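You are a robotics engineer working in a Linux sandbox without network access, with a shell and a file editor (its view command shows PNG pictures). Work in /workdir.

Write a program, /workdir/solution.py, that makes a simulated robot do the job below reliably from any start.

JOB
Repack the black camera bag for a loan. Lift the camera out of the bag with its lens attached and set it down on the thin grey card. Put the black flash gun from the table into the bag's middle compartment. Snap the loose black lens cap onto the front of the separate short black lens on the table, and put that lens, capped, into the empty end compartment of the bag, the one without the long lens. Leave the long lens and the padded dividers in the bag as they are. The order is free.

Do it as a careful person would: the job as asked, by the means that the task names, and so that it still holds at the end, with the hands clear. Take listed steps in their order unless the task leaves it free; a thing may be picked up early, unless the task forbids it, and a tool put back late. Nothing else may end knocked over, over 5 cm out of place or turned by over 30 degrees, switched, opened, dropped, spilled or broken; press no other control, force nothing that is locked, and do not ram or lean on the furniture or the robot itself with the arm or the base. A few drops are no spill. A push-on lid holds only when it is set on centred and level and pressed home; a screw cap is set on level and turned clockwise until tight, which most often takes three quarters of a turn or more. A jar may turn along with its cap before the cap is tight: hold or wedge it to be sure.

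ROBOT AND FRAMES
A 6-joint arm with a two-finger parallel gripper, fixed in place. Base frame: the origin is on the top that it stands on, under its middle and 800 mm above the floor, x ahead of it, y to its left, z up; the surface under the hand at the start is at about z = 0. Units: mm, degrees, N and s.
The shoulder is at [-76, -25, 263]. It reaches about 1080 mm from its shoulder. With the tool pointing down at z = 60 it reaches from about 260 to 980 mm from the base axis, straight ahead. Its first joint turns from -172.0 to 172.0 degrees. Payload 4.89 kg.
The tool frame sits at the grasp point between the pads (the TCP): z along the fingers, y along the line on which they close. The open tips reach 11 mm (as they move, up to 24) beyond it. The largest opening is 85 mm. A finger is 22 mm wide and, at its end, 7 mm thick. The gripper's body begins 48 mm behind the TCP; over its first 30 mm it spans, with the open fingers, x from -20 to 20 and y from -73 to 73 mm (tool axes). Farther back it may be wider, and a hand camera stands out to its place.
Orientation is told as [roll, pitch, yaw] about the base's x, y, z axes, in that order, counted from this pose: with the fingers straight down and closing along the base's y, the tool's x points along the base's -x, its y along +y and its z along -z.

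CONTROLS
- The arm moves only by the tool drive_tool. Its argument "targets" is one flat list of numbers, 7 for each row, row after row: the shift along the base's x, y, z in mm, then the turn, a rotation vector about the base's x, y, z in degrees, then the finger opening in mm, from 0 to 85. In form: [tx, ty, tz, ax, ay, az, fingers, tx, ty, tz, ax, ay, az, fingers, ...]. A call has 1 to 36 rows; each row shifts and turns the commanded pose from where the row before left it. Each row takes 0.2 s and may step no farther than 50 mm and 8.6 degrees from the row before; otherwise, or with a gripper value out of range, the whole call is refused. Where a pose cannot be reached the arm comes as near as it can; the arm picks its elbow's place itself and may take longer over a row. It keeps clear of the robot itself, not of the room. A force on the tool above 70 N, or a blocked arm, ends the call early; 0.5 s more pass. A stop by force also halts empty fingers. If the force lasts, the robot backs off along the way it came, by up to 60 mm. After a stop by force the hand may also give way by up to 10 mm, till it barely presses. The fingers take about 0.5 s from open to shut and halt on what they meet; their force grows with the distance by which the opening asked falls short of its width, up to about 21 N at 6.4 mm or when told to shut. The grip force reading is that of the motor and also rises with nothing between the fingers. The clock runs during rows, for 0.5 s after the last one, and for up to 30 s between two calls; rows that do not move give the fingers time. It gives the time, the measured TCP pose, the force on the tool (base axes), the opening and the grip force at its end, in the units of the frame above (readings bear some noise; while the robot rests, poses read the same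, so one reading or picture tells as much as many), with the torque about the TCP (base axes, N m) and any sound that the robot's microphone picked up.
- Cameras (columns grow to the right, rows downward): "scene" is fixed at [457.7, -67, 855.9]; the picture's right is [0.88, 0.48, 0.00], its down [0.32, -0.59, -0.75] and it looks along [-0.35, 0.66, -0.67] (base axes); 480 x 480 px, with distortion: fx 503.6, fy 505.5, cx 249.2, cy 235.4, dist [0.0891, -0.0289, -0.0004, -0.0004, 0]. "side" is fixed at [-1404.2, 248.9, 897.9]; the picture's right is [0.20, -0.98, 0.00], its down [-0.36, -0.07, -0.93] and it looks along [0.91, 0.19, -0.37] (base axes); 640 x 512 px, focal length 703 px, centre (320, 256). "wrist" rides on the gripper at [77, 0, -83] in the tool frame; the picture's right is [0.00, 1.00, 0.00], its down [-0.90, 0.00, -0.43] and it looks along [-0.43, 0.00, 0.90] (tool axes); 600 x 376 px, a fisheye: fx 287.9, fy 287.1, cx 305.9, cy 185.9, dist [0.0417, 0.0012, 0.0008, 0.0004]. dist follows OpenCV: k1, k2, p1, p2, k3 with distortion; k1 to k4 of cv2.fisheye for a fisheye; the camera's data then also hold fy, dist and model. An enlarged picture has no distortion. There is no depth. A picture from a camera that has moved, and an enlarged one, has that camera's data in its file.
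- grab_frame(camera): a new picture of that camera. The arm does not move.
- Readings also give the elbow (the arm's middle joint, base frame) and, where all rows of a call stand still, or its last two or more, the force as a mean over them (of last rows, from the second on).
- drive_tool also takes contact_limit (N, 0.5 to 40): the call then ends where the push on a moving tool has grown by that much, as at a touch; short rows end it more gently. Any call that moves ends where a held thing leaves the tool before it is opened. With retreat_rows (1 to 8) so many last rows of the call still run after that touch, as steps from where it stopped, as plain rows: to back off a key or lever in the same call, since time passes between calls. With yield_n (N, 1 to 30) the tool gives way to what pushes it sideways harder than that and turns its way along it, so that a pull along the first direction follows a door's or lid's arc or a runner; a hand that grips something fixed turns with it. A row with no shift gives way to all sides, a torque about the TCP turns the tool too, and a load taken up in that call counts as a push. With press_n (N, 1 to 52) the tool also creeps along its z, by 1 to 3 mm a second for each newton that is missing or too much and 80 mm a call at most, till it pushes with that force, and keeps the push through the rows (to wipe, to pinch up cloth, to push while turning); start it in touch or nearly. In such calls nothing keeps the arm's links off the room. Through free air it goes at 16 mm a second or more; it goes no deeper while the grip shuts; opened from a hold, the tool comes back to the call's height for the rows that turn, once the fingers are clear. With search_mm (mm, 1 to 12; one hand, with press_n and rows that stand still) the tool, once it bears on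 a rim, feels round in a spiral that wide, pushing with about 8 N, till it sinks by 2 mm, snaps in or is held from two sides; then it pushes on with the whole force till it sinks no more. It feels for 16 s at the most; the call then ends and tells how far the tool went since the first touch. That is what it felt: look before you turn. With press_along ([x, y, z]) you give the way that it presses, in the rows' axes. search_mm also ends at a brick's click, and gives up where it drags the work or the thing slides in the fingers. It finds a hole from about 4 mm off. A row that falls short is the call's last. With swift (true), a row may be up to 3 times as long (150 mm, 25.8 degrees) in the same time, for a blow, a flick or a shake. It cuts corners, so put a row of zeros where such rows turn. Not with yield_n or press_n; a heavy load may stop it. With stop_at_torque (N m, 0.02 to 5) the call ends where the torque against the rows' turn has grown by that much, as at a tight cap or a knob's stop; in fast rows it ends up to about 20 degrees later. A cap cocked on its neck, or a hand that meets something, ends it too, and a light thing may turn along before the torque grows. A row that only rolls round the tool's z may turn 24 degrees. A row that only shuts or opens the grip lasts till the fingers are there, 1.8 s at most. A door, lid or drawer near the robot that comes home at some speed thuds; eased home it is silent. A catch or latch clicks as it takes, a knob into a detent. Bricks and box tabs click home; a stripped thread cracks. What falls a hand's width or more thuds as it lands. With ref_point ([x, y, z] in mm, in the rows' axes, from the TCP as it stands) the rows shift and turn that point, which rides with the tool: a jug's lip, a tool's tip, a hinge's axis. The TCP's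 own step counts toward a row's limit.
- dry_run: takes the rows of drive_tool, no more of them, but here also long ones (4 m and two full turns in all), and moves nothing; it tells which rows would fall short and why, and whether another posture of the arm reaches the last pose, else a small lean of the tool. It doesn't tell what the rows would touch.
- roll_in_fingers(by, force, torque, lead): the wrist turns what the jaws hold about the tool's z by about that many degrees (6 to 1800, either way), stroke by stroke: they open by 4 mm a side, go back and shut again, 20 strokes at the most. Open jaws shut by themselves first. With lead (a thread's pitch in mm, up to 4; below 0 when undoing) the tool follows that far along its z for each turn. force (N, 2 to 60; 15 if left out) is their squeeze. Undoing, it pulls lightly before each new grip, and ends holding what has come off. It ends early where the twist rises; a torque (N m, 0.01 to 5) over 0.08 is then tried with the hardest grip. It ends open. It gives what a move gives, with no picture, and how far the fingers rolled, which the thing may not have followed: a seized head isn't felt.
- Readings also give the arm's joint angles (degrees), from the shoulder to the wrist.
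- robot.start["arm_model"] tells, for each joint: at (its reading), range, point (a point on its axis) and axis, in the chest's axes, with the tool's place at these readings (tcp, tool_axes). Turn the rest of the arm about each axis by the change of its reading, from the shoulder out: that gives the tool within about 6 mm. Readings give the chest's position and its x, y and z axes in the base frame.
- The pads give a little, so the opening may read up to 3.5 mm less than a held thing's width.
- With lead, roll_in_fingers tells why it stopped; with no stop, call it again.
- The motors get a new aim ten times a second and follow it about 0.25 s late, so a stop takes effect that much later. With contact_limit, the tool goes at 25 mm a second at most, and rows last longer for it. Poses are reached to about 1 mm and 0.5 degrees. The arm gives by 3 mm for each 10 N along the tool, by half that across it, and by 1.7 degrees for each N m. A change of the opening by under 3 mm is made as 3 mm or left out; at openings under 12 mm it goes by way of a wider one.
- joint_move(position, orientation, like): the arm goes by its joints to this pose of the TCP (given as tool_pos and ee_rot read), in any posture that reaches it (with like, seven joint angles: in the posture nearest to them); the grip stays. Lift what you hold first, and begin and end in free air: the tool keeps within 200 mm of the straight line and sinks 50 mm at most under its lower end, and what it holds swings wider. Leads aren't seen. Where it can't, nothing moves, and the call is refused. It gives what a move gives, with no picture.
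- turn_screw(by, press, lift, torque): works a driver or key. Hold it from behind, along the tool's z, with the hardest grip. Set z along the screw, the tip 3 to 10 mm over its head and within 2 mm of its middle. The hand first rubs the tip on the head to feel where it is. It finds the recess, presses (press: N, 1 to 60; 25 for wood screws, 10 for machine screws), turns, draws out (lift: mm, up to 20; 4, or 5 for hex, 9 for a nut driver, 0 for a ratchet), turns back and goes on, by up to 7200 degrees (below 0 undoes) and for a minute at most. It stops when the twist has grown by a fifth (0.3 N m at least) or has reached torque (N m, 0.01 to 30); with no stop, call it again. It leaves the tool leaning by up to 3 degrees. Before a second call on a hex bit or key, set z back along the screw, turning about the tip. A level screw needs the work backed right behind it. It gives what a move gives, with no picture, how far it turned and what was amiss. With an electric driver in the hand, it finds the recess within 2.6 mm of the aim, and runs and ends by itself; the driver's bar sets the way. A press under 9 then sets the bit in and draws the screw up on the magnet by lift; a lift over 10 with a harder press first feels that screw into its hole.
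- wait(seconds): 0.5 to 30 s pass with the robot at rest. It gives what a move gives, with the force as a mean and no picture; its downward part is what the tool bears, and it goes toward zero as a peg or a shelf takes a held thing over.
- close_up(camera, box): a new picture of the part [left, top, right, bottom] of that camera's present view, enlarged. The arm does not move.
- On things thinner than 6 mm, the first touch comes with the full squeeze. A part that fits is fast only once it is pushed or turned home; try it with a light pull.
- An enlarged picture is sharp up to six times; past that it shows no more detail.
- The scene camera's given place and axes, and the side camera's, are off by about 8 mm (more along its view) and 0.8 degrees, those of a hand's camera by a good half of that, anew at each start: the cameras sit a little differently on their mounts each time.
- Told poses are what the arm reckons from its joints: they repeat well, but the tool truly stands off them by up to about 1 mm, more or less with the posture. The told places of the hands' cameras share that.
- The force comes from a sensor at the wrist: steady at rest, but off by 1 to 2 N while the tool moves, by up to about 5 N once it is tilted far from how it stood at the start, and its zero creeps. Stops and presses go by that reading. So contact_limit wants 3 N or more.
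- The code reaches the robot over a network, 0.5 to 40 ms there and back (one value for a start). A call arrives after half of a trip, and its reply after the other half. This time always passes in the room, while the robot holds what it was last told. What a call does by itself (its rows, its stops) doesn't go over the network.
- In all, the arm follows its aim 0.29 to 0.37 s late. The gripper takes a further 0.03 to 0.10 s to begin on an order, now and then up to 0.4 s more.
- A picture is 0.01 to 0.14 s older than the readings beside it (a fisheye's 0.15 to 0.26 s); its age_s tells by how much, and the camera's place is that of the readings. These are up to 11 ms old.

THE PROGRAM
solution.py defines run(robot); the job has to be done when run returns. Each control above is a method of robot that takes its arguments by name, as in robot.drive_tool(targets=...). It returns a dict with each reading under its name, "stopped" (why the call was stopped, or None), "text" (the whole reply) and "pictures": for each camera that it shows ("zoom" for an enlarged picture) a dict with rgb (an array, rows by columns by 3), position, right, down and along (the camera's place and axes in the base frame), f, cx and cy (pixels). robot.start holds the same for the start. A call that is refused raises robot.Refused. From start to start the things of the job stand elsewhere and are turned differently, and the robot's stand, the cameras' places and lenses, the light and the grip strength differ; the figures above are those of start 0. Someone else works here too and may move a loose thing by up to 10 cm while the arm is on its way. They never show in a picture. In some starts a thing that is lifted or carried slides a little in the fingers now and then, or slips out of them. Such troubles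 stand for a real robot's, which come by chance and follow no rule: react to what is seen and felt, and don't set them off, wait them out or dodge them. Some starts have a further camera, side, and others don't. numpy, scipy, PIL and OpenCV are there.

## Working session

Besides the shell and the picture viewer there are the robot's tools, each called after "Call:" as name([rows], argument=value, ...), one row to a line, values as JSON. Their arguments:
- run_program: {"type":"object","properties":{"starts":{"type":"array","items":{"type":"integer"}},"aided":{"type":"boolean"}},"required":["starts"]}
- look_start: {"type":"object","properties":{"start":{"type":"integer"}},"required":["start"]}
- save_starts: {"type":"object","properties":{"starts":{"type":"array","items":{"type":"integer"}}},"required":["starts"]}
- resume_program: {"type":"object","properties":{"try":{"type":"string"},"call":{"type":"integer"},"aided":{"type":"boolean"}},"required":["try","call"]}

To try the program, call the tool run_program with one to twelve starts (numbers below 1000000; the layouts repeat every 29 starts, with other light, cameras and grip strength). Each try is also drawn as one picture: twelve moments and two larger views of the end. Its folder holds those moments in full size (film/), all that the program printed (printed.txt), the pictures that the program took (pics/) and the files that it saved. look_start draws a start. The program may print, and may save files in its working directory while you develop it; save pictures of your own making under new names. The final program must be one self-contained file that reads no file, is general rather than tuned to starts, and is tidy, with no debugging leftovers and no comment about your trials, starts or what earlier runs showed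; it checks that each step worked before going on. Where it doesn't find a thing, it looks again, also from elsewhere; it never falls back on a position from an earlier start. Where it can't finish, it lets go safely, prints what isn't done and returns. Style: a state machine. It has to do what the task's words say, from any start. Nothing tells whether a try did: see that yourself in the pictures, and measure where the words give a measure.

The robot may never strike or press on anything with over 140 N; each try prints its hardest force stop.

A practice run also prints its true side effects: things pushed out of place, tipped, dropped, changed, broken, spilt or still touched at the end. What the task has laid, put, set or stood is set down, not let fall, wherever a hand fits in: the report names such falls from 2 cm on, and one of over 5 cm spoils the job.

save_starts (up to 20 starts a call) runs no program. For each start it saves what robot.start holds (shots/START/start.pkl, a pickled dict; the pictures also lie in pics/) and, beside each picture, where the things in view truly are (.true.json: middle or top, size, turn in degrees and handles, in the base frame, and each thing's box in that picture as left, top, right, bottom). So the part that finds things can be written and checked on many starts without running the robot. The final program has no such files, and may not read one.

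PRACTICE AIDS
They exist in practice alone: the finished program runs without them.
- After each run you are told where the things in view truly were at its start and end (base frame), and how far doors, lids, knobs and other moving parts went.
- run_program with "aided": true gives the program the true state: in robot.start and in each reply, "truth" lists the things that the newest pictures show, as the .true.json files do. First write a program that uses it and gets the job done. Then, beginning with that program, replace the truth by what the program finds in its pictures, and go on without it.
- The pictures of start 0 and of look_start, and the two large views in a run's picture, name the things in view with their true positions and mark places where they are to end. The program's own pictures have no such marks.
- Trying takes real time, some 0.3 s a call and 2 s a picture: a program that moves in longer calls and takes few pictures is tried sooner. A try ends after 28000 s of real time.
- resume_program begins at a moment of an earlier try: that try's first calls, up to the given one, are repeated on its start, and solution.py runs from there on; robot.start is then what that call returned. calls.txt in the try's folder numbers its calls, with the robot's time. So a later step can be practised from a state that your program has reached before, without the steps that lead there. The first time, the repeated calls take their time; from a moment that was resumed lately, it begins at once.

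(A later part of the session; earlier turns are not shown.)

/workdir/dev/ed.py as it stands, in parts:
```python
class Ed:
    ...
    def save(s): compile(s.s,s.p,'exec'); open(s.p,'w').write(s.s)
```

```bash
cd /workdir && sed -n 1010,1508p solution.py
```

```text
        """Pick a thing up from the table. Returns the option that was chosen.

        The stations are the poses to look from, to look again from and to grip at.
        """
        option = self.approach(load.name, stations, options, **demands)
        look, near, _ = stations(self.eyes.places[load.name], option)
        self.arm.fingers(opening)
        self.way_up = [near, look]
        self.arm.move(near)
        grip = stations(self.confirm(load.name), option)[2]
        self.take(load, grip, [raised(grip, 70)])
        return option

    def lower(self, rest, opening, play=15):
        """Lower the load until it bears, within so much of the expected height, and let it go."""
        self.arm.move(raised(rest, play))
        if not self.arm.feel(raised(rest, -15), force=self.arm.load.push, pace=3):
            raise Setback(f'the {self.arm.load.name} did not meet the table')
        self.eyes.last_known[self.arm.load.name] = over(rest, 0)
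        self.arm.fingers(opening)
        self.withdraw()

    def set_aside(self, stations, opening):
        """Set the load down where it was or where a small thing once stood, whichever leaves the hand most room.

        The stations are a pose high over a place, one nearer to it, the one at rest and any that will be needed later.
        """
        name = self.arm.load.name
        here = self.eyes.last_known[name]
        spots = [here, *(spot for other, spot in self.eyes.first_seen.items() if other in (CAP.name, LENS.name, name))]
        options = [(*spot[:2], 0, yaw, apart(spot, here) / 30) for spot in spots for yaw, _ in ANY_YAW]
        option = self.choose(name, None, lambda _, place: stations(np.array(place[:4])), options, least_room=0)
        high, near, rest, *_ = stations(np.array(option[:4]))
        self.travel(high)
        self.way_up = [near, high]
        self.arm.move(near)
        self.lower(rest, opening)

    def feel_table(self, grip, opening):
        """Lower the open fingers to the table. Returns the grip at the height at which they clear it as they shut."""
        if not self.arm.feel(raised(grip, 2), raised(grip, -12), force=3, pace=2):
            raise Setback('the fingers did not find the table')
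        growth = (tip_length(opening) - tip_length(self.arm.gap)) * math.cos(math.radians(grip[4]))
        return raised(grip, self.arm.tcp[2] + growth + 1.2 - grip[2])

    def touch_cap(self):
        """Bring the shut fingers down on the cap where it lies on the lens."""
        self.way_up = [raised(self.cap_top, 38)]
        self.arm.fingers(SHUT)
        self.arm.move(raised(self.cap_top, 12))
        if not self.arm.feel(raised(self.cap_top, -4), force=3, pace=2):
            raise Setback('the lens cap is not on the lens')
        self.eyes.last_known[CAP.name] = self.cap_top

    def let_go(self):
        """Set a held thing down where it came from, and get the hand clear."""
        if self.arm.load:
            if apart(self.arm.pose, self.way_back[-1]) > 15:
                self.withdraw()
                self.travel(self.way_back[0])
            self.way_up = self.way_back[::-1]
            self.arm.feel(*(pose for pose in self.way_back if pose[2] < self.arm.pose[2]), force=self.arm.load.push)
        if self.arm.opening == SHUT and self.arm.gap > 5:
            self.arm.fingers(min(OPEN, self.arm.gap + 10))
        self.withdraw()
        self.arm.fingers(OPEN)

    # -- the states

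    def next_part(self):
        for part in PARTS:
            if part not in self.done and self.setbacks[part] < TRIES and self.done.issuperset(part.needs):
                self.part = part
                return part.first
        return State.FINISH

    def part_done(self, *names):
        """The named things needn't be looked for any more."""
        for name in names:
            del self.eyes.sought[name]
        self.done.add(self.part)
        return State.NEXT_PART

    def survey(self):
        scene = self.robot.start['pictures']['scene']
        origin, along = np.array(scene['position']), np.array(scene['along'])
        self.find_bag(bearing(origin - along * origin[2] / along[2]) - 15)
        small = [name for name in (CAP.name, LENS.name) if self.search(name)]
        if small:
            middle = np.mean([self.eyes.places[name] for name in small], axis=0)
            for turn in (-110, 70):
                self.look_down(over(middle, 440), turn)
                self.eyes.look()
        return self.part_done()

    def find_cap(self):
        """A cap that isn't on the table may lie on the lens."""
        if self.glance(CAP.name):
            return State.PICK_CAP
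        left = self.eyes.last_known.get(CAP.name)
        at_lens = left is not None and apart(left, self.locate(LENS.name)[1]) < 60
        return State.PICK_CAP if not at_lens and self.search(CAP.name) else State.CHECK_CAP

    def pick_cap(self):
        def stations(place, option):
            return (hand_pose(over(place, 205), option[0], 0, WRIST_CAMERA - (10, 0, 0)),
                    hand_pose(over(place, 1), option[0], 0, (0, 0, tip_length(CAP_WIDTH))))

        self.eyes.shapes[LENS.name] = LENS
        self.arm.fingers(72)
        option = self.approach(CAP.name, stations, ANY_YAW)
        if not shows_detail(self.eyes.last, self.eyes.places[CAP.name], CAP_LABEL):
            return State.FLIP_CAP
        grip = stations(self.eyes.places[CAP.name], option)[1]
        self.way_up = [raised(grip, 100)]
        self.arm.move(raised(grip, 100), raised(grip, 85))
        if self.arm.feel(raised(grip, 5), force=5):
            raise Setback('the fingers met something beside the lens cap')
        self.arm.rest()
        grip = stations(self.confirm(CAP.name), option)[1]
        self.take(HELD_CAP, self.feel_table(grip, CAP_WIDTH), self.way_up)
        return State.SEAT_CAP

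    def flip_cap(self):
        """Take the cap with the hand leaning far one way, and stand it on its rim leaning the other way."""
        def leaning(place, yaw, z, lean):
            pose = hand_pose(over(place, z), yaw, lean, (-10, 0, tip_length(CAP_WIDTH) - 1.5))
            return hand_pose(over(place, 160), yaw, 0), raised(pose, 90), pose

        def stations(place, option):
            return leaning(place, option[0], 2.5, 60)

        self.setbacks[self.part] += 1
        option = self.approach(CAP.name, stations, ANY_YAW, least_room=0)
        upright, above, grip = stations(self.eyes.places[CAP.name], option)
        self.way_up = [above, upright]
        self.arm.move(above)
        if self.arm.feel(raised(grip, 6), force=5):
            raise Setback('the fingers met something beside the lens cap')
        self.arm.rest()
        grip = stations(self.confirm(CAP.name), option)[2]
        self.take(HELD_CAP, self.feel_table(grip, CAP_WIDTH), self.way_up)
        self.set_aside(lambda place: leaning(place, place[3], 30, -47), 76)
        return State.NEXT_PART

    def seat_cap(self):
        def stations(place, option):
            return (hand_pose(over(place, LENS_HEIGHT + 150), option[0], 0, WRIST_CAMERA - (10, 0, 0)),
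                    hand_pose(over(place, LENS_HEIGHT + CAP_HANG), option[0], 0))

        option = self.approach(LENS.name, stations, ANY_YAW)
        tcp, tool = self.arm.tcp, self.arm.tool
        cap = fit(self.eyes.last, CAP, [*(tcp + tool @ (0, 0, CAP_HANG)), 0])
        offset = (cap.place[:3] - tcp) @ tool
        if cap.support < 0.5 or abs(offset[2] - CAP_HANG) > 5:
            raise Setback('the lens cap is askew in the fingers')
        seat = hand_pose(over(self.eyes.places[LENS.name], LENS_HEIGHT), option[0], 0, offset)
        self.way_up = [raised(seat, 45)]
        self.arm.move(raised(seat, 25), raised(seat, 7))
        if not self.arm.feel(raised(seat, -5), force=3, pace=1.5):
            raise Setback('the lens cap did not meet the lens')
        self.arm.fingers(76)
        self.withdraw()
        return State.CHECK_CAP

    def check_cap(self):
        """Look at the lens from close above: the cap may lie on it truly, jut out over it, or have fallen off."""
        def stations(place, option):
            top = hand_pose(over(place, LENS_HEIGHT + CAP_HEIGHT), option[0], 0, (0, 0, tip_length(SHUT)))
            return raised(top, 38), top

        self.eyes.last_known.pop(CAP.name, None)
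        guess = self.locate(LENS.name)[1]
        self.eyes.shapes[LENS.name] = CAPPED_LENS
        option = self.choose(LENS.name, guess, stations, ANY_YAW)
        self.travel(stations(guess, option)[0])
        view = self.eyes.look()
        lens, self.overhang = fit_capped_lens(view, guess)
        if CAP.name in self.eyes.places or lens.support < 0.6:
            raise Setback('the lens cap is not seen on the lens')
        self.eyes.note(view, lens._replace(shape=CAPPED_LENS))
        self.cap_top = stations(self.eyes.places[LENS.name], option)[1]
        self.touch_cap()
        return State.CENTRE_CAP if self.overhang > 3 else State.PRESS_CAP

    def centre_cap(self):
        """The cap is as wide as the barrel: closing the fingers on both, two ways, lines them up."""
        def stations(place, option):
            top = np.array([*self.cap_top[:3], option[0], 0])
            return raised(top, 38), raised(top, -22)

        self.withdraw()
        self.arm.fingers(OPEN)
        lens = self.eyes.last_known[LENS.name]
        aside = np.r_[np.clip(self.overhang - 7, 0, 10) * spin(lens[3])[:, 0], 0, 0]
        self.overhang = 0
        for turn, shift in ((90, aside), (0, 0)):
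            options = [(nearest_turn(lens[3], 0) + turn + 180 * half, 0) for half in range(-3, 3)]
            above, beside = stations(lens, self.choose(LENS.name, lens, stations, options))
            self.way_up = [above]
            self.arm.move(above + shift, raised(beside, 25) + shift)
            if self.arm.feel(beside + shift, beside, force=4, pace=3):
                raise Setback('the fingers met something beside the short lens')
            self.arm.fingers(SHUT)
            self.arm.fingers(OPEN)
            self.withdraw()
        self.cap_top[3] = above[3]
        self.touch_cap()
        return State.PRESS_CAP

    def press_cap(self):
        for force in (12, 24, 36, 50):
            if not self.capped:
                self.arm.press(force)
        self.withdraw()
        self.arm.fingers(OPEN)
        if not self.capped:
            raise Setback('the lens cap did not snap on')
        self.eyes.forget(CAP.name)
        self.eyes.sought[LENS.name] = [CAPPED_LENS]
        return self.part_done(CAP.name)

    def find_lens(self):
        stowed = self.is_stowed(LENS.name, END_COMPARTMENT)
        if not stowed and self.locate(LENS.name)[0].pitch:
            return State.STAND_LENS
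        if not self.capped:
            self.done.remove(CAPPING)
            self.eyes.sought.update({CAP.name: [CAP], LENS.name: [LENS]})
            raise Setback('the lens cap has come loose')
        return self.part_done(LENS.name) if stowed else State.PICK_LENS

    def stand_lens(self):
        """Take a toppled lens with the hand leaning over its cap, and set it on end leaning the other way.

        Where the hand has no room to lean, the lens is first laid elsewhere.
        """
        def leaning(place, yaw, z, lean):
            pose = unwound(hand_pose(over(place, z), yaw, lean, (0, 0, 10)))
            return hand_pose(over(place, 190), pose[3], 0), raised(pose, 70), pose

        def stations(place, option):
            upright, near, grip = leaning(place, place[3] + option[0], shape.middle, 5 + option[1] / 2)
            return along_fingers(grip, 70) if option[-1] else (upright, near, grip)

        self.setbacks[self.part] += 1
        shape, place = self.locate(LENS.name)
        tilts = (shape.pitch, 0), (0, 40), (45, 45), (-45, 45), (-90, 55)
        options = [(90 * side, side * tilt, cost) for tilt, cost in tilts for side in (1, -1)]
        if not self.best(LENS.name, place, stations, options, least_room=-5):
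            return State.ROLL_LENS
        option = self.fetch(HELD_LENS, OPEN, stations, options, least_room=-5)
        if option[-1]:
            self.set_aside(lambda place: (*stations(place, option), *stations(place, options[0])), OPEN)
        else:
            self.set_aside(lambda place: leaning(place, place[3], LENS.middle, 5 - option[1] / 2), OPEN)
        return State.NEXT_PART

    def roll_lens(self):
        """Roll a toppled lens away from what it lies against, with the shut fingers pressed on its top."""
        def room_toward(angle):
            return self.room(hand_pose(over(place, 30) + 80 * spin(angle)[:, 0], angle, 30), self.others(LENS.name))

        def stations(place, option):
            tips = over(place, shape.top + 6) - 18 * away
            touch = unwound(hand_pose(tips, heading + option[0], option[1], (0, 0, tip_length(SHUT))))
            return backed_off(touch, 100), raised(touch, 12), raised(touch, -35)

        shape, place = self.locate(LENS.name)
        heading = max(place[3], place[3] + 180, key=room_toward)
        away = spin(heading)[:, 0]
        back, above, lowest = stations(place, self.choose(LENS.name, place, stations, ROLLING_LEANS, least_room=-70))
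        self.arm.fingers(SHUT)
        self.travel(back)
        self.way_up = [back]
        if self.arm.feel(above, force=4):
            raise Setback('the fingers met something beside the short lens')
        self.arm.feel(lowest, force=3, pace=2)
        self.arm.press(8, 55 * away)
        self.eyes.forget(LENS.name)
        self.eyes.last_known[LENS.name] = over(place, 0) + 30 * away
        self.way_up = [raised(backed_off(self.arm.pose, 30), 50)]
        self.withdraw()
        self.arm.fingers(OPEN)
        return State.NEXT_PART

    def pick_lens(self):
        def stations(place, option):
            grip = hand_pose(over(place, 38), option[0], LENS_WAY_IN[-1][4], (0, 0, 19))
            return raised(grip, 113), raised(grip, 60), grip

        self.fetch(HELD_LENS, OPEN, stations, ANY_YAW)
        return State.STOW_LENS

    def stow_lens(self):
        way = self.in_bag(*LENS_WAY_IN)
        self.travel(way[0])
        self.way_up = way[::-1]
        if self.arm.feel(*way[1:], force=14):
            if self.arm.tcp[2] > way[-1][2] + 16:
                raise Setback('the short lens was held up on its way into the bag')
        elif not self.arm.feel(raised(way[-1], -52), force=6, pace=2.5):
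            raise Setback('the short lens did not meet the floor of the bag')
        self.arm.fingers(75)
        self.eyes.last_known[LENS.name] = self.arm.tcp
        self.arm.move(*(pose for pose in way[:2:-1] if pose[2] > self.arm.pose[2]), pace=6)
        self.withdraw()
        self.arm.fingers(OPEN)
        return State.FIND_LENS

    def camera_is_on_card(self):
        camera, card = self.eyes.places.get(CAMERA.name), self.eyes.places.get(CARD.name)
        if camera is None or card is None:
            return False
        middle = placed(self.eyes.shapes[CAMERA.name].turned(CAMERA_MIDDLE), camera)
        along, across, _ = np.abs((middle - card[:3]) @ spin(card[3]))
        return along < 40 and across < 30

    def find_camera(self):
        """First the card; then the camera, in the bag or else on the table."""
        def stations(place, option):
            return [hand_pose(over(place, 400), option[0], 15, WRIST_CAMERA)]

        self.approach(CARD.name, stations, ANY_YAW)
        if CAMERA.name not in self.eyes.places:
            view = self.eyes.enlarge(self.look_into_bag(), placed(CAMERA_DOT, self.bag), 70)
            self.camera_dot = camera_in_bag(view, self.bag)
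            if self.camera_dot is not None:
                tipped = self.camera_dot[0] > CAMERA_DOT[0] + 12 and not self.camera_righted
                return State.RIGHT_CAMERA if tipped else State.LIFT_CAMERA
            self.eyes.sought[CAMERA.name] = RESTING[CAMERA.name]
            self.locate(CAMERA.name)
        return State.CHECK_CAMERA if self.camera_is_on_card() else State.PICK_CAMERA

    def at_camera(self, *poses):
        """Poses that are counted from the orange dot of the camera in the bag, in the base frame."""
        return self.in_bag(*(placed_pose(pose, self.camera_dot) for pose in poses))

    def right_camera(self):
        """A camera that has tipped onto its lens stands up when its grip is pushed back."""
        before, back = self.at_camera(*CAMERA_PUSH)
        self.arm.fingers(SHUT)
        self.way_up = [backed_off(before, 170)]
        self.arm.move(backed_off(before, 170), backed_off(before, 55))
        if self.arm.feel(before, force=4):
            raise Setback('the fingers met something beside the camera')
        self.arm.feel(back, force=5, pace=3)
        self.arm.move(before, pace=4)
        self.withdraw()
        self.arm.fingers(OPEN)
        self.camera_righted = True
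        return State.FIND_CAMERA

    def lift_camera(self):
        grip, above = self.at_camera(CAMERA_GRIP, CAMERA_RAISED)
        _, y, _, yaw = self.camera_dot
        clear, *way = self.in_bag((-40, y + CAMERA_RAISED[1] + 1, 265, yaw + CAMERA_RAISED[3], 0), *CAMERA_WAY_OUT)
        self.camera_righted = False
        self.camera_hold = RESTING[CAMERA.name][0], 0, 0, (0, 15, 121)
        self.arm.fingers(77)
        self.way_up = [clear, *way]
        self.arm.move(raised(grip, 135), raised(grip, 40))
        self.take(HELD_CAMERA, grip, [above, clear, *way])
        self.arm.move(above, clear, pace=20)
        return State.SET_CAMERA

    def pick_camera(self):
        """Take the camera from the table by its grip, or by its lens where its weight won't turn the zoom ring."""
        def stations(place, option):
            shape = self.eyes.shapes[CAMERA.name]
            half_turn, extra, _ = option
            if shape.roll < 0:
                point, yaw, lean = (18, -15, 64), 0, shape.roll + 90 + np.clip(extra, -20, 20)
            elif shape.roll == 0 and shape.pitch >= 0:
                point, yaw, lean = (0, -15, 71), 0, np.clip(extra, -20, 20)
            else:
                point, yaw, lean = (0, 44, 0), 90, max(shape.pitch + 8, extra, 0)
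            grip = unwound(placed_pose((*shape.turned(point), yaw + half_turn, -lean if half_turn else lean), place))
            return hand_pose(over(place, 270), grip[3], 0), backed_off(grip, 75), grip

        option = self.fetch(HELD_FALLEN_CAMERA, OPEN, stations, EITHER_WAY)
        shape, place = self.eyes.shapes[CAMERA.name], self.eyes.last_known[CAMERA.name]
        grip = stations(place, option)[2]
        foot = over(placed(shape.turned(CAMERA_MIDDLE), place), 0)
        self.camera_hold = shape, grip[3] - place[3], grip[4], (foot - grip[:3]) @ hand_axes(*grip[3:])
        return State.SET_CAMERA

    def set_camera(self):
        def stations(place, option):
            yaw = nearest_turn(place[3] + option[0] + turn, bearing(place) - 10)
            rest = hand_pose(over(place, 2), yaw, lean, foot)
            return raised(rest, play + 8), rest

        shape, turn, lean, foot = self.camera_hold
        options = [(side + skew, abs(skew) / 4) for side in (90, 270) for skew in range(-75, 91, 15)]
        if self.arm.load is HELD_CAMERA:
            play = 22
            option = self.approach(CARD.name, stations, options)
        else:
            play = 90
            option = self.choose(CARD.name, self.eyes.last_known[CARD.name], stations, options)
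            self.travel(stations(self.eyes.last_known[CARD.name], option)[0])
        card = self.eyes.last_known[CARD.name]
        rest = stations(card, option)[1]
        self.way_up = [backed_off(rest, 120)]
        self.lower(rest, OPEN, play)
        place = np.array([*card[:3], rest[3] - turn])
        place[:2] = placed(-shape.turned(CAMERA_MIDDLE), place)[:2]
        self.eyes.expect(shape, place)
        return State.CHECK_CAMERA

    def check_camera(self):
        self.look_over(self.eyes.places[CAMERA.name], CARD.name)
        if not (self.camera_is_on_card() and has_tone(self.eyes.last, *self.locate(CAMERA.name))):
            self.eyes.forget(CAMERA.name)
            raise Setback('the camera is not seen on the card')
        return self.part_done(CAMERA.name, CARD.name)

    def flash_stations(self, place, option):
        """The hand leans over the foot of the flash gun, so that its head will hang down."""
        lean = option[0]
        flat = self.eyes.shapes[FLASH.name].pitch
        tips = (-22, 0, 14) if flat else (0.45 * lean - 15, 0, 57.5 - 0.5 * lean)
        grip = unwound(hand_pose(placed(tips, place), place[3] + 180, lean, (0, 0, 19 if flat else 23)))
        return backed_off(grip, 110), backed_off(grip, 45 if flat else 35), grip

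    def flash_hold(self):
        """The load, and the opening that goes round it."""
        return (HELD_FLAT_FLASH, 80) if self.eyes.shapes[FLASH.name].pitch else (HELD_FLASH, 62)

    def find_flash(self):
        if self.is_stowed(FLASH.name, MIDDLE_COMPARTMENT):
            return self.part_done(FLASH.name)
        place = self.locate(FLASH.name)[1]
        handy = self.best(FLASH.name, place, self.flash_stations, FLASH_LEANS, least_room=0)
        return State.PICK_FLASH if handy else State.TURN_FLASH

    def turn_flash(self):
        """Lay the flash gun where and as the hand can take it for the bag, holding it by its middle or its head."""
        def stations(place, option):
            along, yaw, lean, _ = option
            tips = placed((along, 0, 0.5 * self.eyes.shapes[FLASH.name].top), place)
            return along_fingers(unwound(hand_pose(tips, place[3] + yaw, lean, (0, 0, 21))), 55)

        self.setbacks[self.part] += 1
        load, opening = self.flash_hold()
        options = [(along, yaw, lean, cost + along) for along in (6, 46) for yaw, lean, cost in EITHER_WAY]
        option = self.fetch(load, opening, stations, options)
        self.set_aside(lambda place: (*stations(place, option), *self.flash_stations(place, FLASH_LEANS[0])), opening)
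        return State.NEXT_PART

    def pick_flash(self):
        self.fetch(*self.flash_hold(), self.flash_stations, FLASH_LEANS, least_room=-5)
        return State.STOW_FLASH

    def stow_flash(self):
        way = self.in_bag(*FLASH_WAY_IN)
        self.travel(way[0])
        self.way_up = way[::-1]
        if self.arm.feel(*way[1:], force=10):
            raise Setback('the flash gun was held up on its way into the bag')
        if not self.arm.feel(raised(way[-1], -60), force=4, pace=2.5):
            raise Setback('the flash gun did not meet the floor of the bag')
        self.arm.fingers(self.arm.gap + 6)
        self.eyes.last_known[FLASH.name] = self.arm.tcp
        self.way_up = [backed_off(self.arm.pose, 45), *way[1::-1]]
        self.withdraw()
        self.arm.fingers(OPEN)
        return State.FIND_FLASH

    def recover(self, state):
        """Get clear after a setback in a state. Returns the state to go on with."""
        self.setbacks[self.part] += 1
        for _ in range(3):
            try:
                self.arm.resync()
                self.let_go()
                break
            except (Setback, self.robot.Refused) as trouble:
                print(f'While letting go: {trouble}')
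        if self.arm.lost:
            self.eyes.last_known.update([self.arm.lost])
            self.arm.lost = None
        return State.CENTRE_CAP if state is State.PRESS_CAP and self.setbacks[CAPPING] < TRIES else State.NEXT_PART

    def run(self):
        state = State.NEXT_PART
        while state is not State.FINISH:
            try:
                state = getattr(self, state.name.lower())()
            except (Setback, self.robot.Refused) as trouble:
                print(f'Setback in {state.name}: {trouble}')
                state = self.recover(state)
        undone = [part.words for part in PARTS if part not in self.done]
        print('Not done: ' + '; '.join(undone) if undone else 'The bag is repacked.')


def run(robot):
    Job(robot).run()
```

View /workdir/runs/055_start3051/film.png

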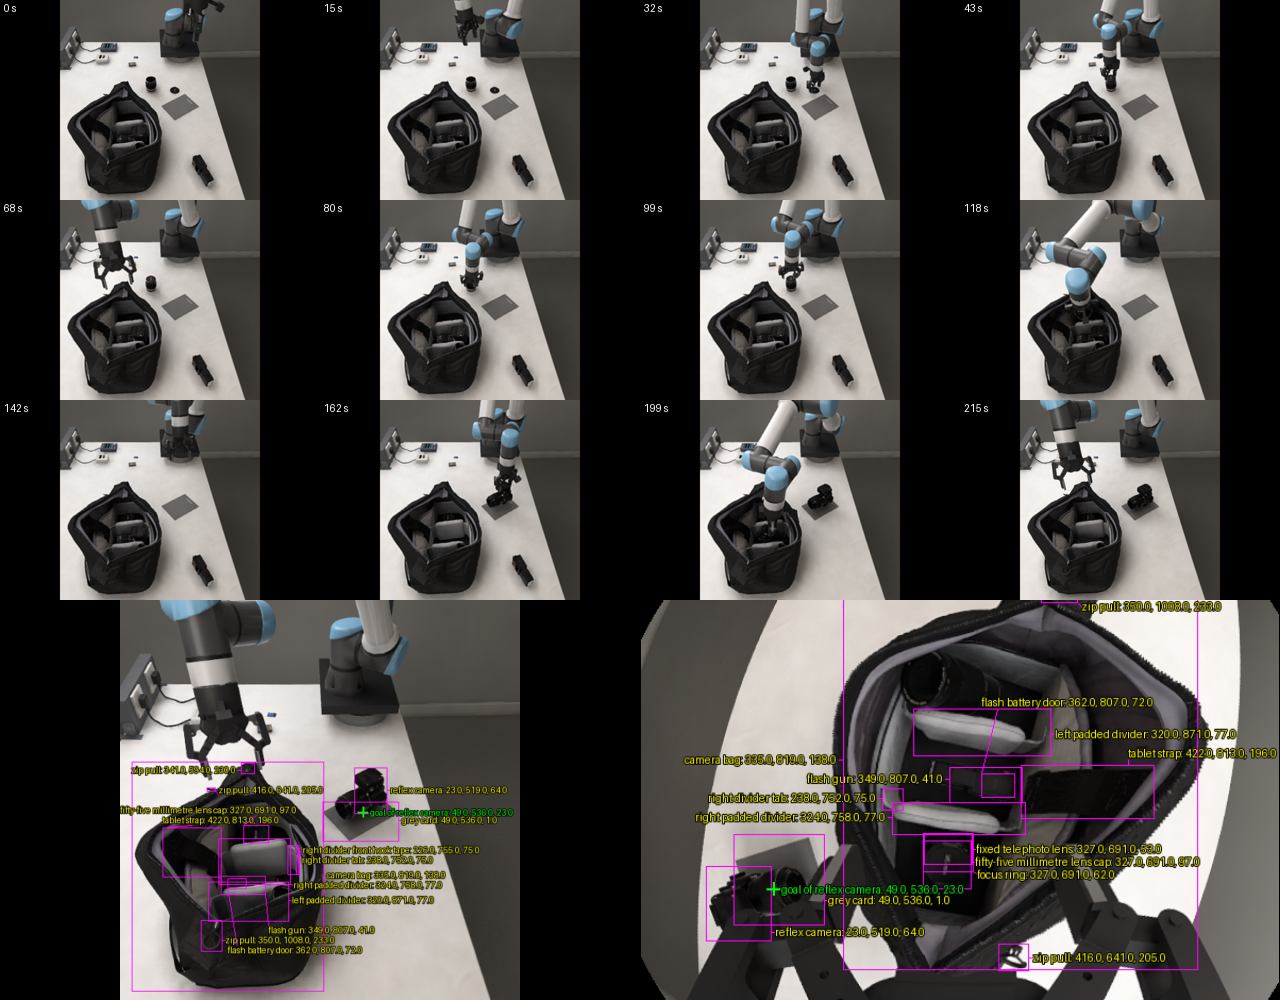

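```bash
cd /workdir && tail -45 runs/055_start3051/calls.txt | cut -c1-260; ls runs/055_start3051/pics | tail -20; ls runs/055_start3051/film
```

```text
66 130.9 s drive_tool
67 134.2 s drive_tool
68 135.5 s drive_tool
69 137.6 s drive_tool
70 137.6 s grab_frame
71 138.6 s close_up
72 141.8 s drive_tool
73 141.8 s grab_frame
74 145.1 s drive_tool
75 145.1 s grab_frame
76 145.3 s close_up
77 146.4 s drive_tool
78 149.1 s drive_tool
79 151.4 s drive_tool
80 153.4 s drive_tool
81 155.1 s drive_tool
82 157.3 s drive_tool
83 162.1 s drive_tool
84 162.1 s grab_frame
85 163.4 s drive_tool
86 165.5 s drive_tool
87 166.6 s drive_tool
88 168.9 s drive_tool
89 170.6 s drive_tool
90 170.6 s grab_frame
91 173.8 s drive_tool
92 173.8 s grab_frame
93 177.4 s drive_tool
94 177.4 s grab_frame
95 178.6 s drive_tool
96 180.1 s drive_tool
97 180.1 s grab_frame
98 182.4 s drive_tool
99 184.1 s drive_tool
100 185.8 s drive_tool
101 190.9 s drive_tool
102 198.8 s drive_tool
103 199.7 s drive_tool
104 203.8 s drive_tool
105 204.9 s drive_tool
106 208.4 s drive_tool
107 210.2 s drive_tool
108 213.7 s drive_tool
109 213.7 s grab_frame
110 215.1 s close_up
093_wrist.json
093_wrist.png
095_wrist.json
095_wrist.png
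096_zoom.json
096_zoom.png
106_wrist.json
106_wrist.png
112_wrist.json
112_wrist.png
115_wrist.json
115_wrist.png
117_wrist.json
117_wrist.png
120_wrist.json
120_wrist.png
135_wrist.json
135_wrist.png
136_zoom.json
136_zoom.png
00_0s.png
01_15s.png
02_32s.png
03_43s.png
04_68s.png
05_80s.png
06_99s.png
07_118s.png
08_142s.png
09_162s.png
10_199s.png
11_215s.png
```

```bash
cd /workdir && tail -45 runs/055_start3050/calls.txt | cut -c1-260; cat dev/build.sh; ls dev
```

```text
50 103.0 s drive_tool
51 106.2 s drive_tool
52 107.3 s drive_tool
53 109.3 s drive_tool
54 109.4 s grab_frame
55 111.5 s close_up
56 114.4 s drive_tool
57 114.5 s grab_frame
58 117.4 s drive_tool
59 117.5 s grab_frame
60 117.7 s close_up
61 118.9 s drive_tool
62 121.6 s drive_tool
63 124.1 s drive_tool
64 126.0 s drive_tool
65 127.6 s drive_tool
66 129.9 s drive_tool
67 134.6 s drive_tool
68 134.6 s grab_frame
69 136.0 s drive_tool
70 138.6 s drive_tool
71 139.8 s drive_tool
72 142.1 s drive_tool
73 143.8 s drive_tool
74 143.8 s grab_frame
75 147.0 s drive_tool
76 147.1 s grab_frame
77 150.8 s drive_tool
78 150.8 s grab_frame
79 151.9 s drive_tool
80 153.3 s drive_tool
81 153.4 s grab_frame
82 155.5 s drive_tool
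83 157.0 s drive_tool
84 158.6 s drive_tool
85 163.5 s drive_tool
86 171.4 s drive_tool
87 172.2 s drive_tool
88 177.0 s drive_tool
89 178.0 s drive_tool
90 181.7 s drive_tool
91 183.4 s drive_tool
92 186.9 s drive_tool
93 186.9 s grab_frame
94 188.7 s close_up
#!/bin/bash
# build.sh final|dev
cd /workdir
if [ "$1" = final ]; then grep -v 'self\.dev(' dev/main.py > solution.py; else cat dev/main.py dev/tail.py > solution.py; fi
python3 -c "compile(open('solution.py').read(),'s','exec')" && wc -l solution.py
bagplan.npy
build.sh
camviews.pkl
cloud.npy
cloud2.npy
cloud3.npy
d1.py
d2.py
drop.sh
dropper.py
e1.py
e2.py
e3.py
e4.py
e5.py
e6.py
e7.py
e8.py
ed.py
geo.py
good_043.py
good_045.py
good_051.py
last_solution.py
lib.py
lib2.py
main.py
main_v1.py
main_v2.py
main_v3.py
main_v4.py
mkres.py
ml.py
mont.py
mounts.pkl
p1.py
p2.py
plan.py
plan.txt
replay.py
resume_tail.py
s_cam.py
s_data.py
s_deep.py
s_flash.py
s_flip.py
s_lens.py
s_pull.py
s_ring.py
t1.py
t2.py
t3.py
t4.py
t5.py
t6.py
t7.py
t8.py
t9.py
tail.py
tb.py
tc.py
tcam.py
tcam2.py
tcard.py
tcc.py
tcm.py
tcm2.py
tdrop.py
tf.py
tfl.py
tg.py
th.py
tl.py
tlens.py
tll.py
to.py
tov.py
tp.py
tpc.py
tprof.py
tr.py
trest.py
ts.py
tv.sh
tw.py
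tx.py
tz.py
views.pkl
```

```bash
cd /workdir && ls runs/055_start3050/pics | tail -22; python3 - <<'E'
from PIL import Image
import glob
a=['runs/055_start3051/pics/096_zoom.png','runs/055_start3051/pics/106_wrist.png','runs/055_start3051/pics/112_wrist.png']
fs=sorted(glob.glob('runs/055_start3050/pics/*.png'))
z=[f for f in fs if 'zoom' in f]
i=fs.index(z[-2])
b=fs[i:i+3]
print(b)
W=Image.new('RGB',(1600,752))
for r,row in enumerate((a,b)):
    x=0
    for f in row:
        im=Image.open(f).convert('RGB')
        im=im.resize((int(im.width*376/im.height),376))
        W.paste(im,(x,376*r)); x+=im.width
W.save('pics/m.png')
E
cat dev/s_ring.py | head -60
```

```text
071_zoom.json
071_zoom.png
073_wrist.json
073_wrist.png
076_wrist.json
076_wrist.png
077_zoom.json
077_zoom.png
087_wrist.json
087_wrist.png
094_wrist.json
094_wrist.png
096_wrist.json
096_wrist.png
099_wrist.json
099_wrist.png
102_wrist.json
102_wrist.png
117_wrist.json
117_wrist.png
118_zoom.json
118_zoom.png
['runs/055_start3050/pics/077_zoom.png', 'runs/055_start3050/pics/087_wrist.png', 'runs/055_start3050/pics/094_wrist.png']
MOUNT=[-0.48, -1.83, -3.47, -0.17, 0.12, 0.42]; BAG=[824.4, 383.8, 0.0, 315.4]
KNOWN={}; DONE=[FINDING]
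def ring(job, c, yaws, lean=50, d=260):
    for yaw in yaws:
        p = unwound(hand_pose((c[0], c[1], 50), yaw, lean, WRIST_CAMERA + d*np.array([-0.3,0,0.95])))
        if reachable(p) and job.room(p,None) > 10:
            job.arm.move(np.array([*job.arm.pose[:2],330,job.arm.pose[3],0])); job.travel(np.array([*p[:2],330,p[3],0])); job.arm.move(p); job.robot.grab_frame(camera='wrist')
        else: print('skip',yaw,end=' ')
def script(job):
    job.eyes.shapes={}
    job.arm.fingers(OPEN)
    c=(401.5,462.1)
    ring(job,c,[40],lean=15)
    ring(job,c,[0,-45,-90,-135,180,135,90,45],lean=-25)
    ring(job,c,[45,0],lean=55)
```

View /workdir/pics/m.png

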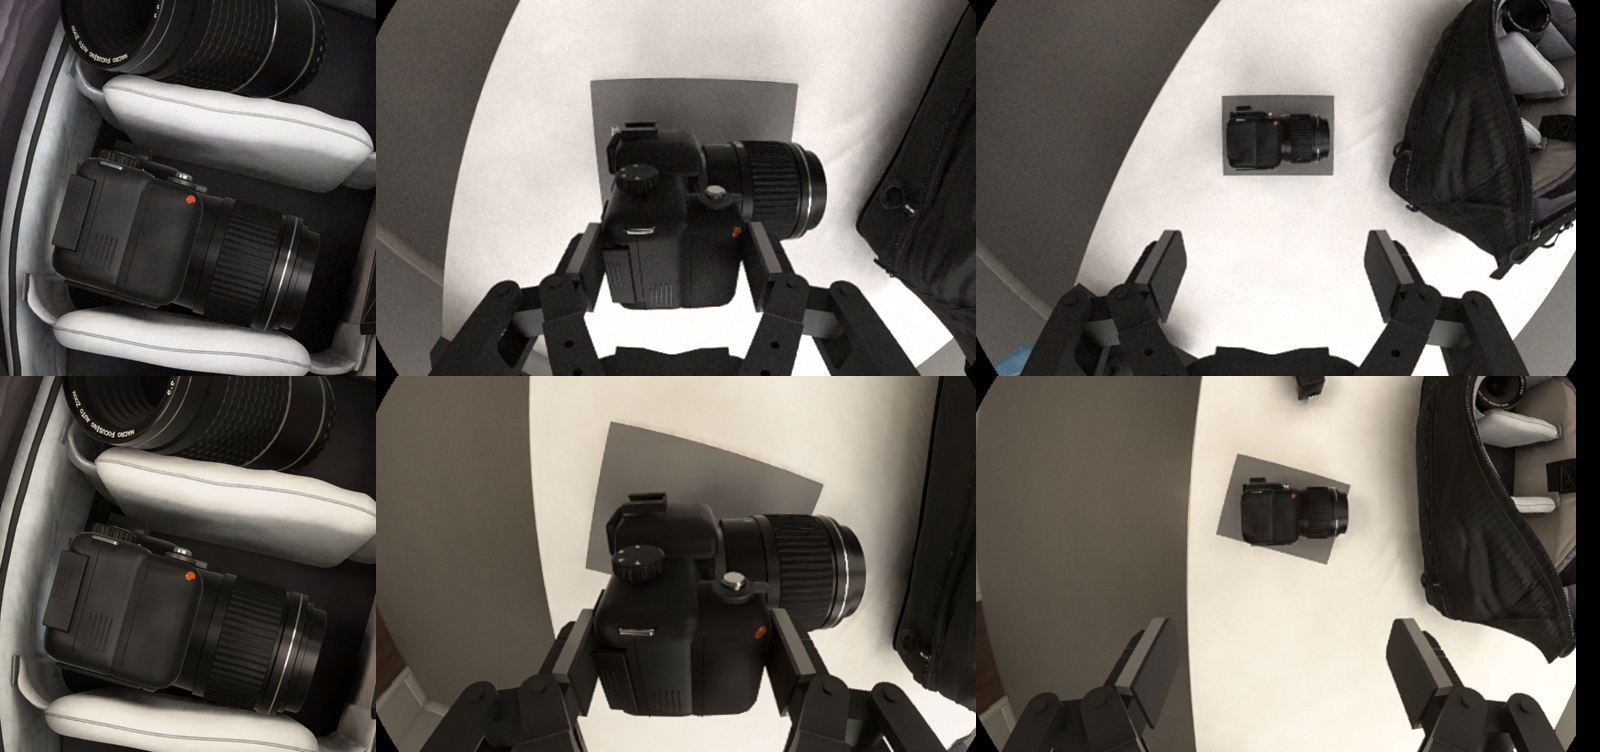

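```bash
cd /workdir && cat > solution.py <<'E'
def run(robot):
    r = robot.start
    print(r['tool_pos'], r['ee_rot'], r['opening'], r['contact_force'], r['torque'])
    robot.grab_frame(camera='wrist')
E
```

```text
(no output)
```

Call:
resume_program(try="055_start3051", call=81)

```text
start 3051: the program ran to its end; ended at 155 s after 1 calls; force stops 0; side effects: camera is still touched; picture: runs/056_start3051/film.png
truly, at the start (base frame, mm): reflex camera middle [267.0, 805.0, 74.0], turned -139.0 degrees; grey card middle [49.0, 536.0, 1.0], turned -57.0 degrees; flash gun middle [2.0, 917.0, 30.0], turned -56.0 degrees; fixed telephoto lens middle [218.0, 387.0, 42.0], turned 3.0 degrees; zip pull middle [341.0, 593.0, 231.0], turned -84.0 degrees; zip pull middle [212.0, 620.0, 60.0], turned -169.0 degrees
truly, at the end (base frame, mm): reflex camera middle [267.0, 807.0, 100.0], turned 96.0 degrees; grey card middle [49.0, 536.0, 1.0], turned -57.0 degrees; flash gun middle [2.0, 917.0, 30.0], turned -56.0 degrees; middle bag compartment top [310.0, 811.0, 12.0], turned -90.0 degrees; fixed telephoto lens middle [327.0, 691.0, 54.0], turned 9.0 degrees; card door middle [244.0, 797.0, 162.0], turned to -0.0 degrees (shut 0.0, open 120.0); camera power switch middle [291.0, 826.0, 145.0], turned to 0.0 degrees (shut 0.0, open 35.0); shutter button middle [289.0, 829.0, 145.0], slid to -0.0 (shut 0.0, open 2.0); mode dial middle [253.0, 832.0, 130.0], turned to -0.0 degrees (shut 0.0, open 180.0); camera bag middle [334.0, 819.0, 138.0]; standard zoom lens middle [324.0, 799.0, 88.0], turned 96.0 degrees; zoom ring middle [329.0, 799.0, 88.0], turned to 6.9 degrees (shut 0.0, open 70.0); right divider tab middle [238.0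, 752.0, 75.0], turned to -3.1 degrees (shut -70.0, open 70.0); left padded divider middle [319.0, 872.0, 78.0], turned -90.0 degrees; right divider front hook tape middle [226.0, 755.0, 75.0], turned to 2.7 degrees (shut -25.0, open 25.0); right padded divider middle [323.0, 758.0, 78.0], turned -90.0 degrees
truly, parts that move: card door turns from 0 (shut) to 120 (open) degrees: -0 at the start, -0 to -0 on the way, -0 at the end; camera power switch turns from 0 (shut) to 35 (open) degrees: 0 at the start, 0 to 0 on the way, 0 at the end; mode dial turns from 0 (shut) to 180 (open) degrees: 0 at the start, 0 to 0 on the way, -0 at the end; right divider tab turns from -70 (shut) to 70 (open) degrees: 0 at the start, -3.1 to 0 on the way, -3.1 at the end; zoom ring turns from 0 (shut) to 70 (open) degrees: 0 at the start, 0 to 6.9 on the way, 6.9 at the end; focus ring turns from 0 (shut) to 150 (open) degrees: 0 at the start, 0 to 0.3 on the way, 0.1 at the end; fixed telephoto aperture ring turns from 0 (shut) to 45 (open) degrees: 0 at the start, 0 to 0 on the way, 0 at the end; flash lock wheel turns from 0 (shut) to 120 (open) degrees: 0 at the start, 0 to 0 on the way, 0 at the end
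[269.7, 806.2, 162.1] [-0.3, 0.0, -93.2] 65.1 [-0.7, 0.9, -9.2] [0.05, 0.24, 0.24]
```

Call:
resume_program(try="055_start3051", call=82)

```text
start 3051: the program ran to its end; ended at 157 s after 1 calls; force stops 0; side effects: camera is still touched; picture: runs/057_start3051/film.png
truly, at the start (base frame, mm): reflex camera middle [267.0, 805.0, 74.0], turned -139.0 degrees; grey card middle [49.0, 536.0, 1.0], turned -57.0 degrees; flash gun middle [2.0, 917.0, 30.0], turned -56.0 degrees; fixed telephoto lens middle [218.0, 387.0, 42.0], turned 3.0 degrees; zip pull middle [341.0, 593.0, 231.0], turned -84.0 degrees; zip pull middle [212.0, 620.0, 60.0], turned -169.0 degrees
truly, at the end (base frame, mm): reflex camera middle [268.0, 806.0, 202.0], turned 90.0 degrees; grey card middle [49.0, 536.0, 1.0], turned -57.0 degrees; flash gun middle [2.0, 917.0, 30.0], turned -56.0 degrees; middle bag compartment top [310.0, 811.0, 11.0], turned -90.0 degrees; card door middle [245.0, 797.0, 265.0], turned to -0.0 degrees (shut 0.0, open 120.0); camera power switch middle [291.0, 826.0, 248.0], turned to 0.0 degrees (shut 0.0, open 35.0); shutter button middle [290.0, 829.0, 248.0], slid to -0.0 (shut 0.0, open 2.0); mode dial middle [254.0, 831.0, 232.0], turned to -0.0 degrees (shut 0.0, open 180.0); standard zoom lens middle [325.0, 799.0, 191.0], turned 90.0 degrees; zoom ring middle [330.0, 799.0, 191.0], turned to 18.9 degrees (shut 0.0, open 70.0); camera bag middle [335.0, 819.0, 138.0]; tablet strap middle [422.0, 813.0, 196.0], its own corners [[389.0, 824.0, 127.0], [393.0, 779.0, 127.0], [449.0, 801.0, 259.0], [460.0, 842.0, 268.0]], 55% lying open; zoom sleeve middle [271.0, 913.0, 103.0], slid to -0.4 (shut 0.0, open -30.0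); left padded divider middle [320.0, 871.0, 77.0], turned -90.0 degrees; right padded divider middle [324.0, 758.0, 77.0], turned -90.0 degrees; right divider tab middle [238.0, 752.0, 75.0], turned to -0.1 degrees (shut -70.0, open 70.0)
truly, parts that move: card door turns from 0 (shut) to 120 (open) degrees: -0 at the start, -0 to -0 on the way, -0 at the end; camera power switch turns from 0 (shut) to 35 (open) degrees: 0 at the start, 0 to 0 on the way, 0 at the end; shutter button slides from 0 (shut) to 2 (open) mm: -0 at the start, -0 to -0 on the way, -0 at the end; mode dial turns from 0 (shut) to 180 (open) degrees: -0 at the start, -0 to -0 on the way, -0 at the end; zoom ring turns from 0 (shut) to 70 (open) degrees: 6.9 at the start, 6.9 to 18.9 on the way, 18.9 at the end; right divider tab turns from -70 (shut) to 70 (open) degrees: -3.1 at the start, -3.1 to -0.1 on the way, -0.1 at the end; right divider front hook tape turns from -25 (shut) to 25 (open) degrees: 2.7 at the start, 0.1 to 2.7 on the way, 0.1 at the end; zoom sleeve slides from 0 (shut) to -30 (open) mm: -0.2 at the start, -0.4 to -0.2 on the way, -0.4 at the end
[270.6, 806.2, 264.9] [0.4, 0.0, -91.6] 65.1 [-0.1, 0.3, -6.9] [-0.04, 0.08, -0.01]
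```

Call:
resume_program(try="055_start3051", call=83)

```text
start 3051: the program ran to its end; ended at 162 s after 1 calls; force stops 0; side effects: camera is still touched; picture: runs/058_start3051/film.png
truly, at the start (base frame, mm): reflex camera middle [267.0, 805.0, 74.0], turned -139.0 degrees; grey card middle [49.0, 536.0, 1.0], turned -57.0 degrees; flash gun middle [2.0, 917.0, 30.0], turned -56.0 degrees; fixed telephoto lens middle [218.0, 387.0, 42.0], turned 3.0 degrees; zip pull middle [341.0, 593.0, 231.0], turned -84.0 degrees; zip pull middle [212.0, 620.0, 60.0], turned -169.0 degrees
truly, at the end (base frame, mm): reflex camera middle [33.0, 527.0, 91.0], turned 140.0 degrees; grey card middle [49.0, 536.0, 1.0], turned -57.0 degrees; flash gun middle [2.0, 917.0, 30.0], turned -56.0 degrees; card door middle [20.0, 506.0, 154.0], turned to -0.0 degrees (shut 0.0, open 120.0); camera power switch middle [41.0, 556.0, 136.0], turned to 0.0 degrees (shut 0.0, open 35.0); shutter button middle [38.0, 558.0, 136.0], slid to -0.0 (shut 0.0, open 2.0); mode dial middle [7.0, 539.0, 121.0], turned to -0.0 degrees (shut 0.0, open 180.0); standard zoom lens middle [84.0, 554.0, 79.0], turned 140.0 degrees; zoom ring middle [88.0, 557.0, 78.0], turned to 18.9 degrees (shut 0.0, open 70.0); zip pull middle [212.0, 620.0, 60.0], turned -169.0 degrees; zip pull middle [290.0, 560.0, 48.0], turned -91.0 degrees; right divider front hook tape middle [226.0, 755.0, 75.0], turned to 0.1 degrees (shut -25.0, open 25.0); right divider tab middle [238.0, 752.0, 75.0], turned to -0.1 degrees (shut -70.0, open 70.0); zip pull middle [341.0, 594.0, 230.0], turned -84.0 degrees; fifty-five millimetre lens cap middle [327.0, 691.0, 98.0], turned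 -84.0 degrees; right padded divider middle [324.0, 758.0, 77.0], turned -90.0 degrees
truly, parts that move: card door turns from 0 (shut) to 120 (open) degrees: -0 at the start, -0 to -0 on the way, -0 at the end; camera power switch turns from 0 (shut) to 35 (open) degrees: 0 at the start, 0 to 0 on the way, 0 at the end; shutter button slides from 0 (shut) to 2 (open) mm: -0 at the start, -0 to -0 on the way, -0 at the end; mode dial turns from 0 (shut) to 180 (open) degrees: -0 at the start, -0 to -0 on the way, -0 at the end; zoom ring turns from 0 (shut) to 70 (open) degrees: 6.9 at the start, 6.9 to 18.9 on the way, 18.9 at the end; right divider tab turns from -70 (shut) to 70 (open) degrees: -3.1 at the start, -3.1 to -0.1 on the way, -0.1 at the end; right divider front hook tape turns from -25 (shut) to 25 (open) degrees: 2.7 at the start, 0.1 to 2.7 on the way, 0.1 at the end; zoom sleeve slides from 0 (shut) to -30 (open) mm: -0.2 at the start, -0.4 to -0.2 on the way, -0.4 at the end
[35.5, 528.4, 153.1] [-0.1, -0.1, -56.3] 65.1 [-0.2, 0.0, -6.3] [-0.04, 0.08, -0.01]
```

```bash
cd /workdir && cp dev/good_051.py solution.py && ls runs | tail -4
```

```text
055_start3053
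056_start3051
057_start3051
058_start3051
```

```bash
cd /workdir && cat dev/tcam2.py | head -50; cat dev/lib2.py | head -60; cat runs/055_start3051/pics/096_zoom.json | head -c 900
```

```text
from tcam import *
L=pickle.load(open('runs/023_start18/log.pkl','rb'))
V=[view(l) for l in L]
def parts(p):
    def bar(r,a,b): return drum(r,a,b)[:,[0,2,1]]+(p[20],0,p[21])
    return [block((p[0],p[1]),(p[2],p[3]),(0,p[4]),abs(p[5])), block((p[6],p[7]),(p[8],p[9]),(p[10],p[11]),abs(p[12])), block((p[13],-20),(p[14],p[15]),(p[16],p[17]),abs(p[18])),
            bar(p[22],p[3]-2,p[25]), bar(p[23],p[25],p[26]), bar(p[24],p[26],p[27])]
p0=np.array([-28,38,-32,12,110,5, -26,38,-32,32,88,123,7, -45,-36,16,28,72,6, 41, 3,50, 30,33,28, 40,85,97.])
def cost(p):
    sh=Shape('c',parts(p),DARK,None,[0,1]); tot=[]
    for v in V:
        pl=np.array([401.5,462.1,2,p[19]])
        pts,px,n,vis,sup=find_edges(v,sh,pl,8)
        e=((v.project(placed(pts,pl))-px)*n).sum(1)
        tot.append(np.mean(np.log1p((e/1.0)**2)))
    return np.mean(tot)
p=p0.copy(); c=cost(p); print(c)
for step in (3,2,2,1,1,0.5):
    for i in range(len(p)):
        for s in (step,-step):
            imp=False
            while abs(p[i]+s-p0[i])<14:
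                q=p.copy(); q[i]+=s; d=cost(q)
                if d<c-1e-3: p,c,imp=q,d,True
                else: break
            if imp: break
    print(step,round(c,3),p.tolist())
sh=Shape('c',parts(p),DARK,None,[0,1])
for v in V:
    f=fit(v,sh,(401.5,462.1,2,41)); print(f.place.round(1),round(f.visible,2),round(f.support,2))
import numpy as np, cv2, pickle, math
from scipy.spatial.transform import Rotation as Rot
R0 = np.diag([-1.0, 1.0, -1.0])
CAM = np.array([77., 0, -83.])
def axes(yaw, lean=0.): return Rot.from_euler('ZY', [yaw, lean], degrees=True).as_matrix() @ R0
def rpy(e): return Rot.from_euler('xyz', e, degrees=True).as_matrix() @ R0
def Rz(a): return Rot.from_euler('z', a, degrees=True).as_matrix()
def azim(p): return math.degrees(math.atan2(p[1], p[0]-60))
def kin(p, R):
    a = R[:, 2]; W = np.asarray(p) - 242*a; w = W[:2] - [60, 0]; r = np.linalg.norm(w)
    t = math.atan2(w[1], w[0]) - math.asin(min(1, 134/r))
    u = np.array([math.cos(t), math.sin(t), 0]); n = np.array([-u[1], u[0], 0])
    z5 = np.cross(n, a); z5 /= np.linalg.norm(z5)
    P = W + 100*z5 - [60, 0, 263]
    D = math.hypot(P @ u, P[2]); x = R[:, 0]
    return 817 - D, math.degrees(t), math.degrees(math.atan2(-np.cross(x, z5) @ a, x @ z5))
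def px(pic, P):
    P = np.atleast_2d(P) - pic['position']
    x, y, z = P @ pic['right'], P @ pic['down'], P @ pic['along']
    if pic.get('model') == 'fisheye':
        r = np.hypot(x, y); t = np.arctan2(r, z); k = pic['dist']
        s = t*(1+k[0]*t**2+k[1]*t**4+k[2]*t**6+k[3]*t**8)/np.maximum(r, 1e-9); x, y = x*s, y*s
    else:
        x, y = x/z, y/z
        if 'dist' in pic:
            k = pic['dist']; r2 = x*x+y*y; s = 1+k[0]*r2+k[1]*r2*r2; x, y = x*s, y*s
    return np.stack([pic['f']*x+pic['cx'], pic.get('fy', pic['f'])*y+pic['cy']], 1)
def boxat(pic, P, h):
    u, v = px(pic, P)[0]; H, W = pic['rgb'].shape[:2]
    u = min(max(u, h), W-h); v = min(max(v, h), H-h)
    return [int(u-h), int(v-h), int(u+h), int(v+h)]
class Arm:
    def __init__(s, robot):
        s.r = robot; s.last = robot.start; s.g = 85.; s.truth = {}; s.log = []
        s.yaw = s.last['ee_rot'][2]; s.lean = 0.; s.sync(); s.note(robot.start)
    def note(s, r):
        for t in r.get('truth', []): s.truth[t['name']] = t
    def sync(s): s.p = s.pos(); s.R = s.rot()
    def pos(s): return np.array(s.last['tool_pos'], float)
    def rot(s): return rpy(s.last['ee_rot'])
    def go(s, p=None, yaw=None, lean=None, g=None, step=45., hold=0, **kw):
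        p = s.p if p is None else np.array(p, float); yaw = s.yaw if yaw is None else yaw; lean = s.lean if lean is None else lean; g = s.g if g is None else g
        n = max(1, math.ceil(np.linalg.norm(p-s.p)/step), math.ceil(math.hypot(yaw-s.yaw, lean-s.lean)/min(7.5, step/4)))
        rows = []; R = s.R
        for i in range(1, n+1):
            Q = axes(s.yaw+(yaw-s.yaw)*i/n, s.lean+(lean-s.lean)*i/n)
            rows.append([*((p-s.p)/n), *Rot.from_matrix(Q@R.T).as_rotvec(degrees=True), g]); R = Q
        rows += [[0]*6+[g]]*hold
        s.p, s.R, s.yaw, s.lean, s.g = p, R, yaw, lean, g
        while rows:
            r = s.last = s.r.drive_tool(targets=[float(v) for row in rows[:36] for v in row], **kw); rows = rows[36:]
            if r['stopped'] or 'out of reach' in r['text']:
                if 'contact_limit' not in kw or not r['stopped']: print('STOP', str(r['stopped'])[:60], [l[:80] for l in r['text'].split('\n') if 'reach' in l], p.round())
                s.sync(); e = Rot.from_matrix(s.R@R0).as_euler('ZYX', degrees=True); s.yaw = yaw+(e[0]-yaw+180)%360-180; s.lean = e[1]; return r
        return r
    def err(s): return (s.pos()-s.p).round(1).tolist(), Rot.from_matrix(s.rot()@s.R.T).as_rotvec(degrees=True).round(1).tolist()
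    def grip(s, g, n=1):
        s.g = g; s.last = s.r.drive_tool(targets=[0,0,0,0,0,0,g]*n); return s.last
    def show(s, tag=''):
        r = s.last; print(tag, r['tool_pos'], 'F', r['contact_force'], 'T', r['torque'], 'w', r['opening'], [l for l in r['text'].split('\n') if l.startswith('heard')])
{"position": [321.4, 780.8, 467.9], "right": [0.9608, 0.2775, -0.0027], "down": [0.2775, -0.9607, 0.0086], "along": [-0.0002, -0.0091, -1.0], "f": 1155.8, "cx": 365.9, "cy": 474.9, "age_s": 0.225}
```

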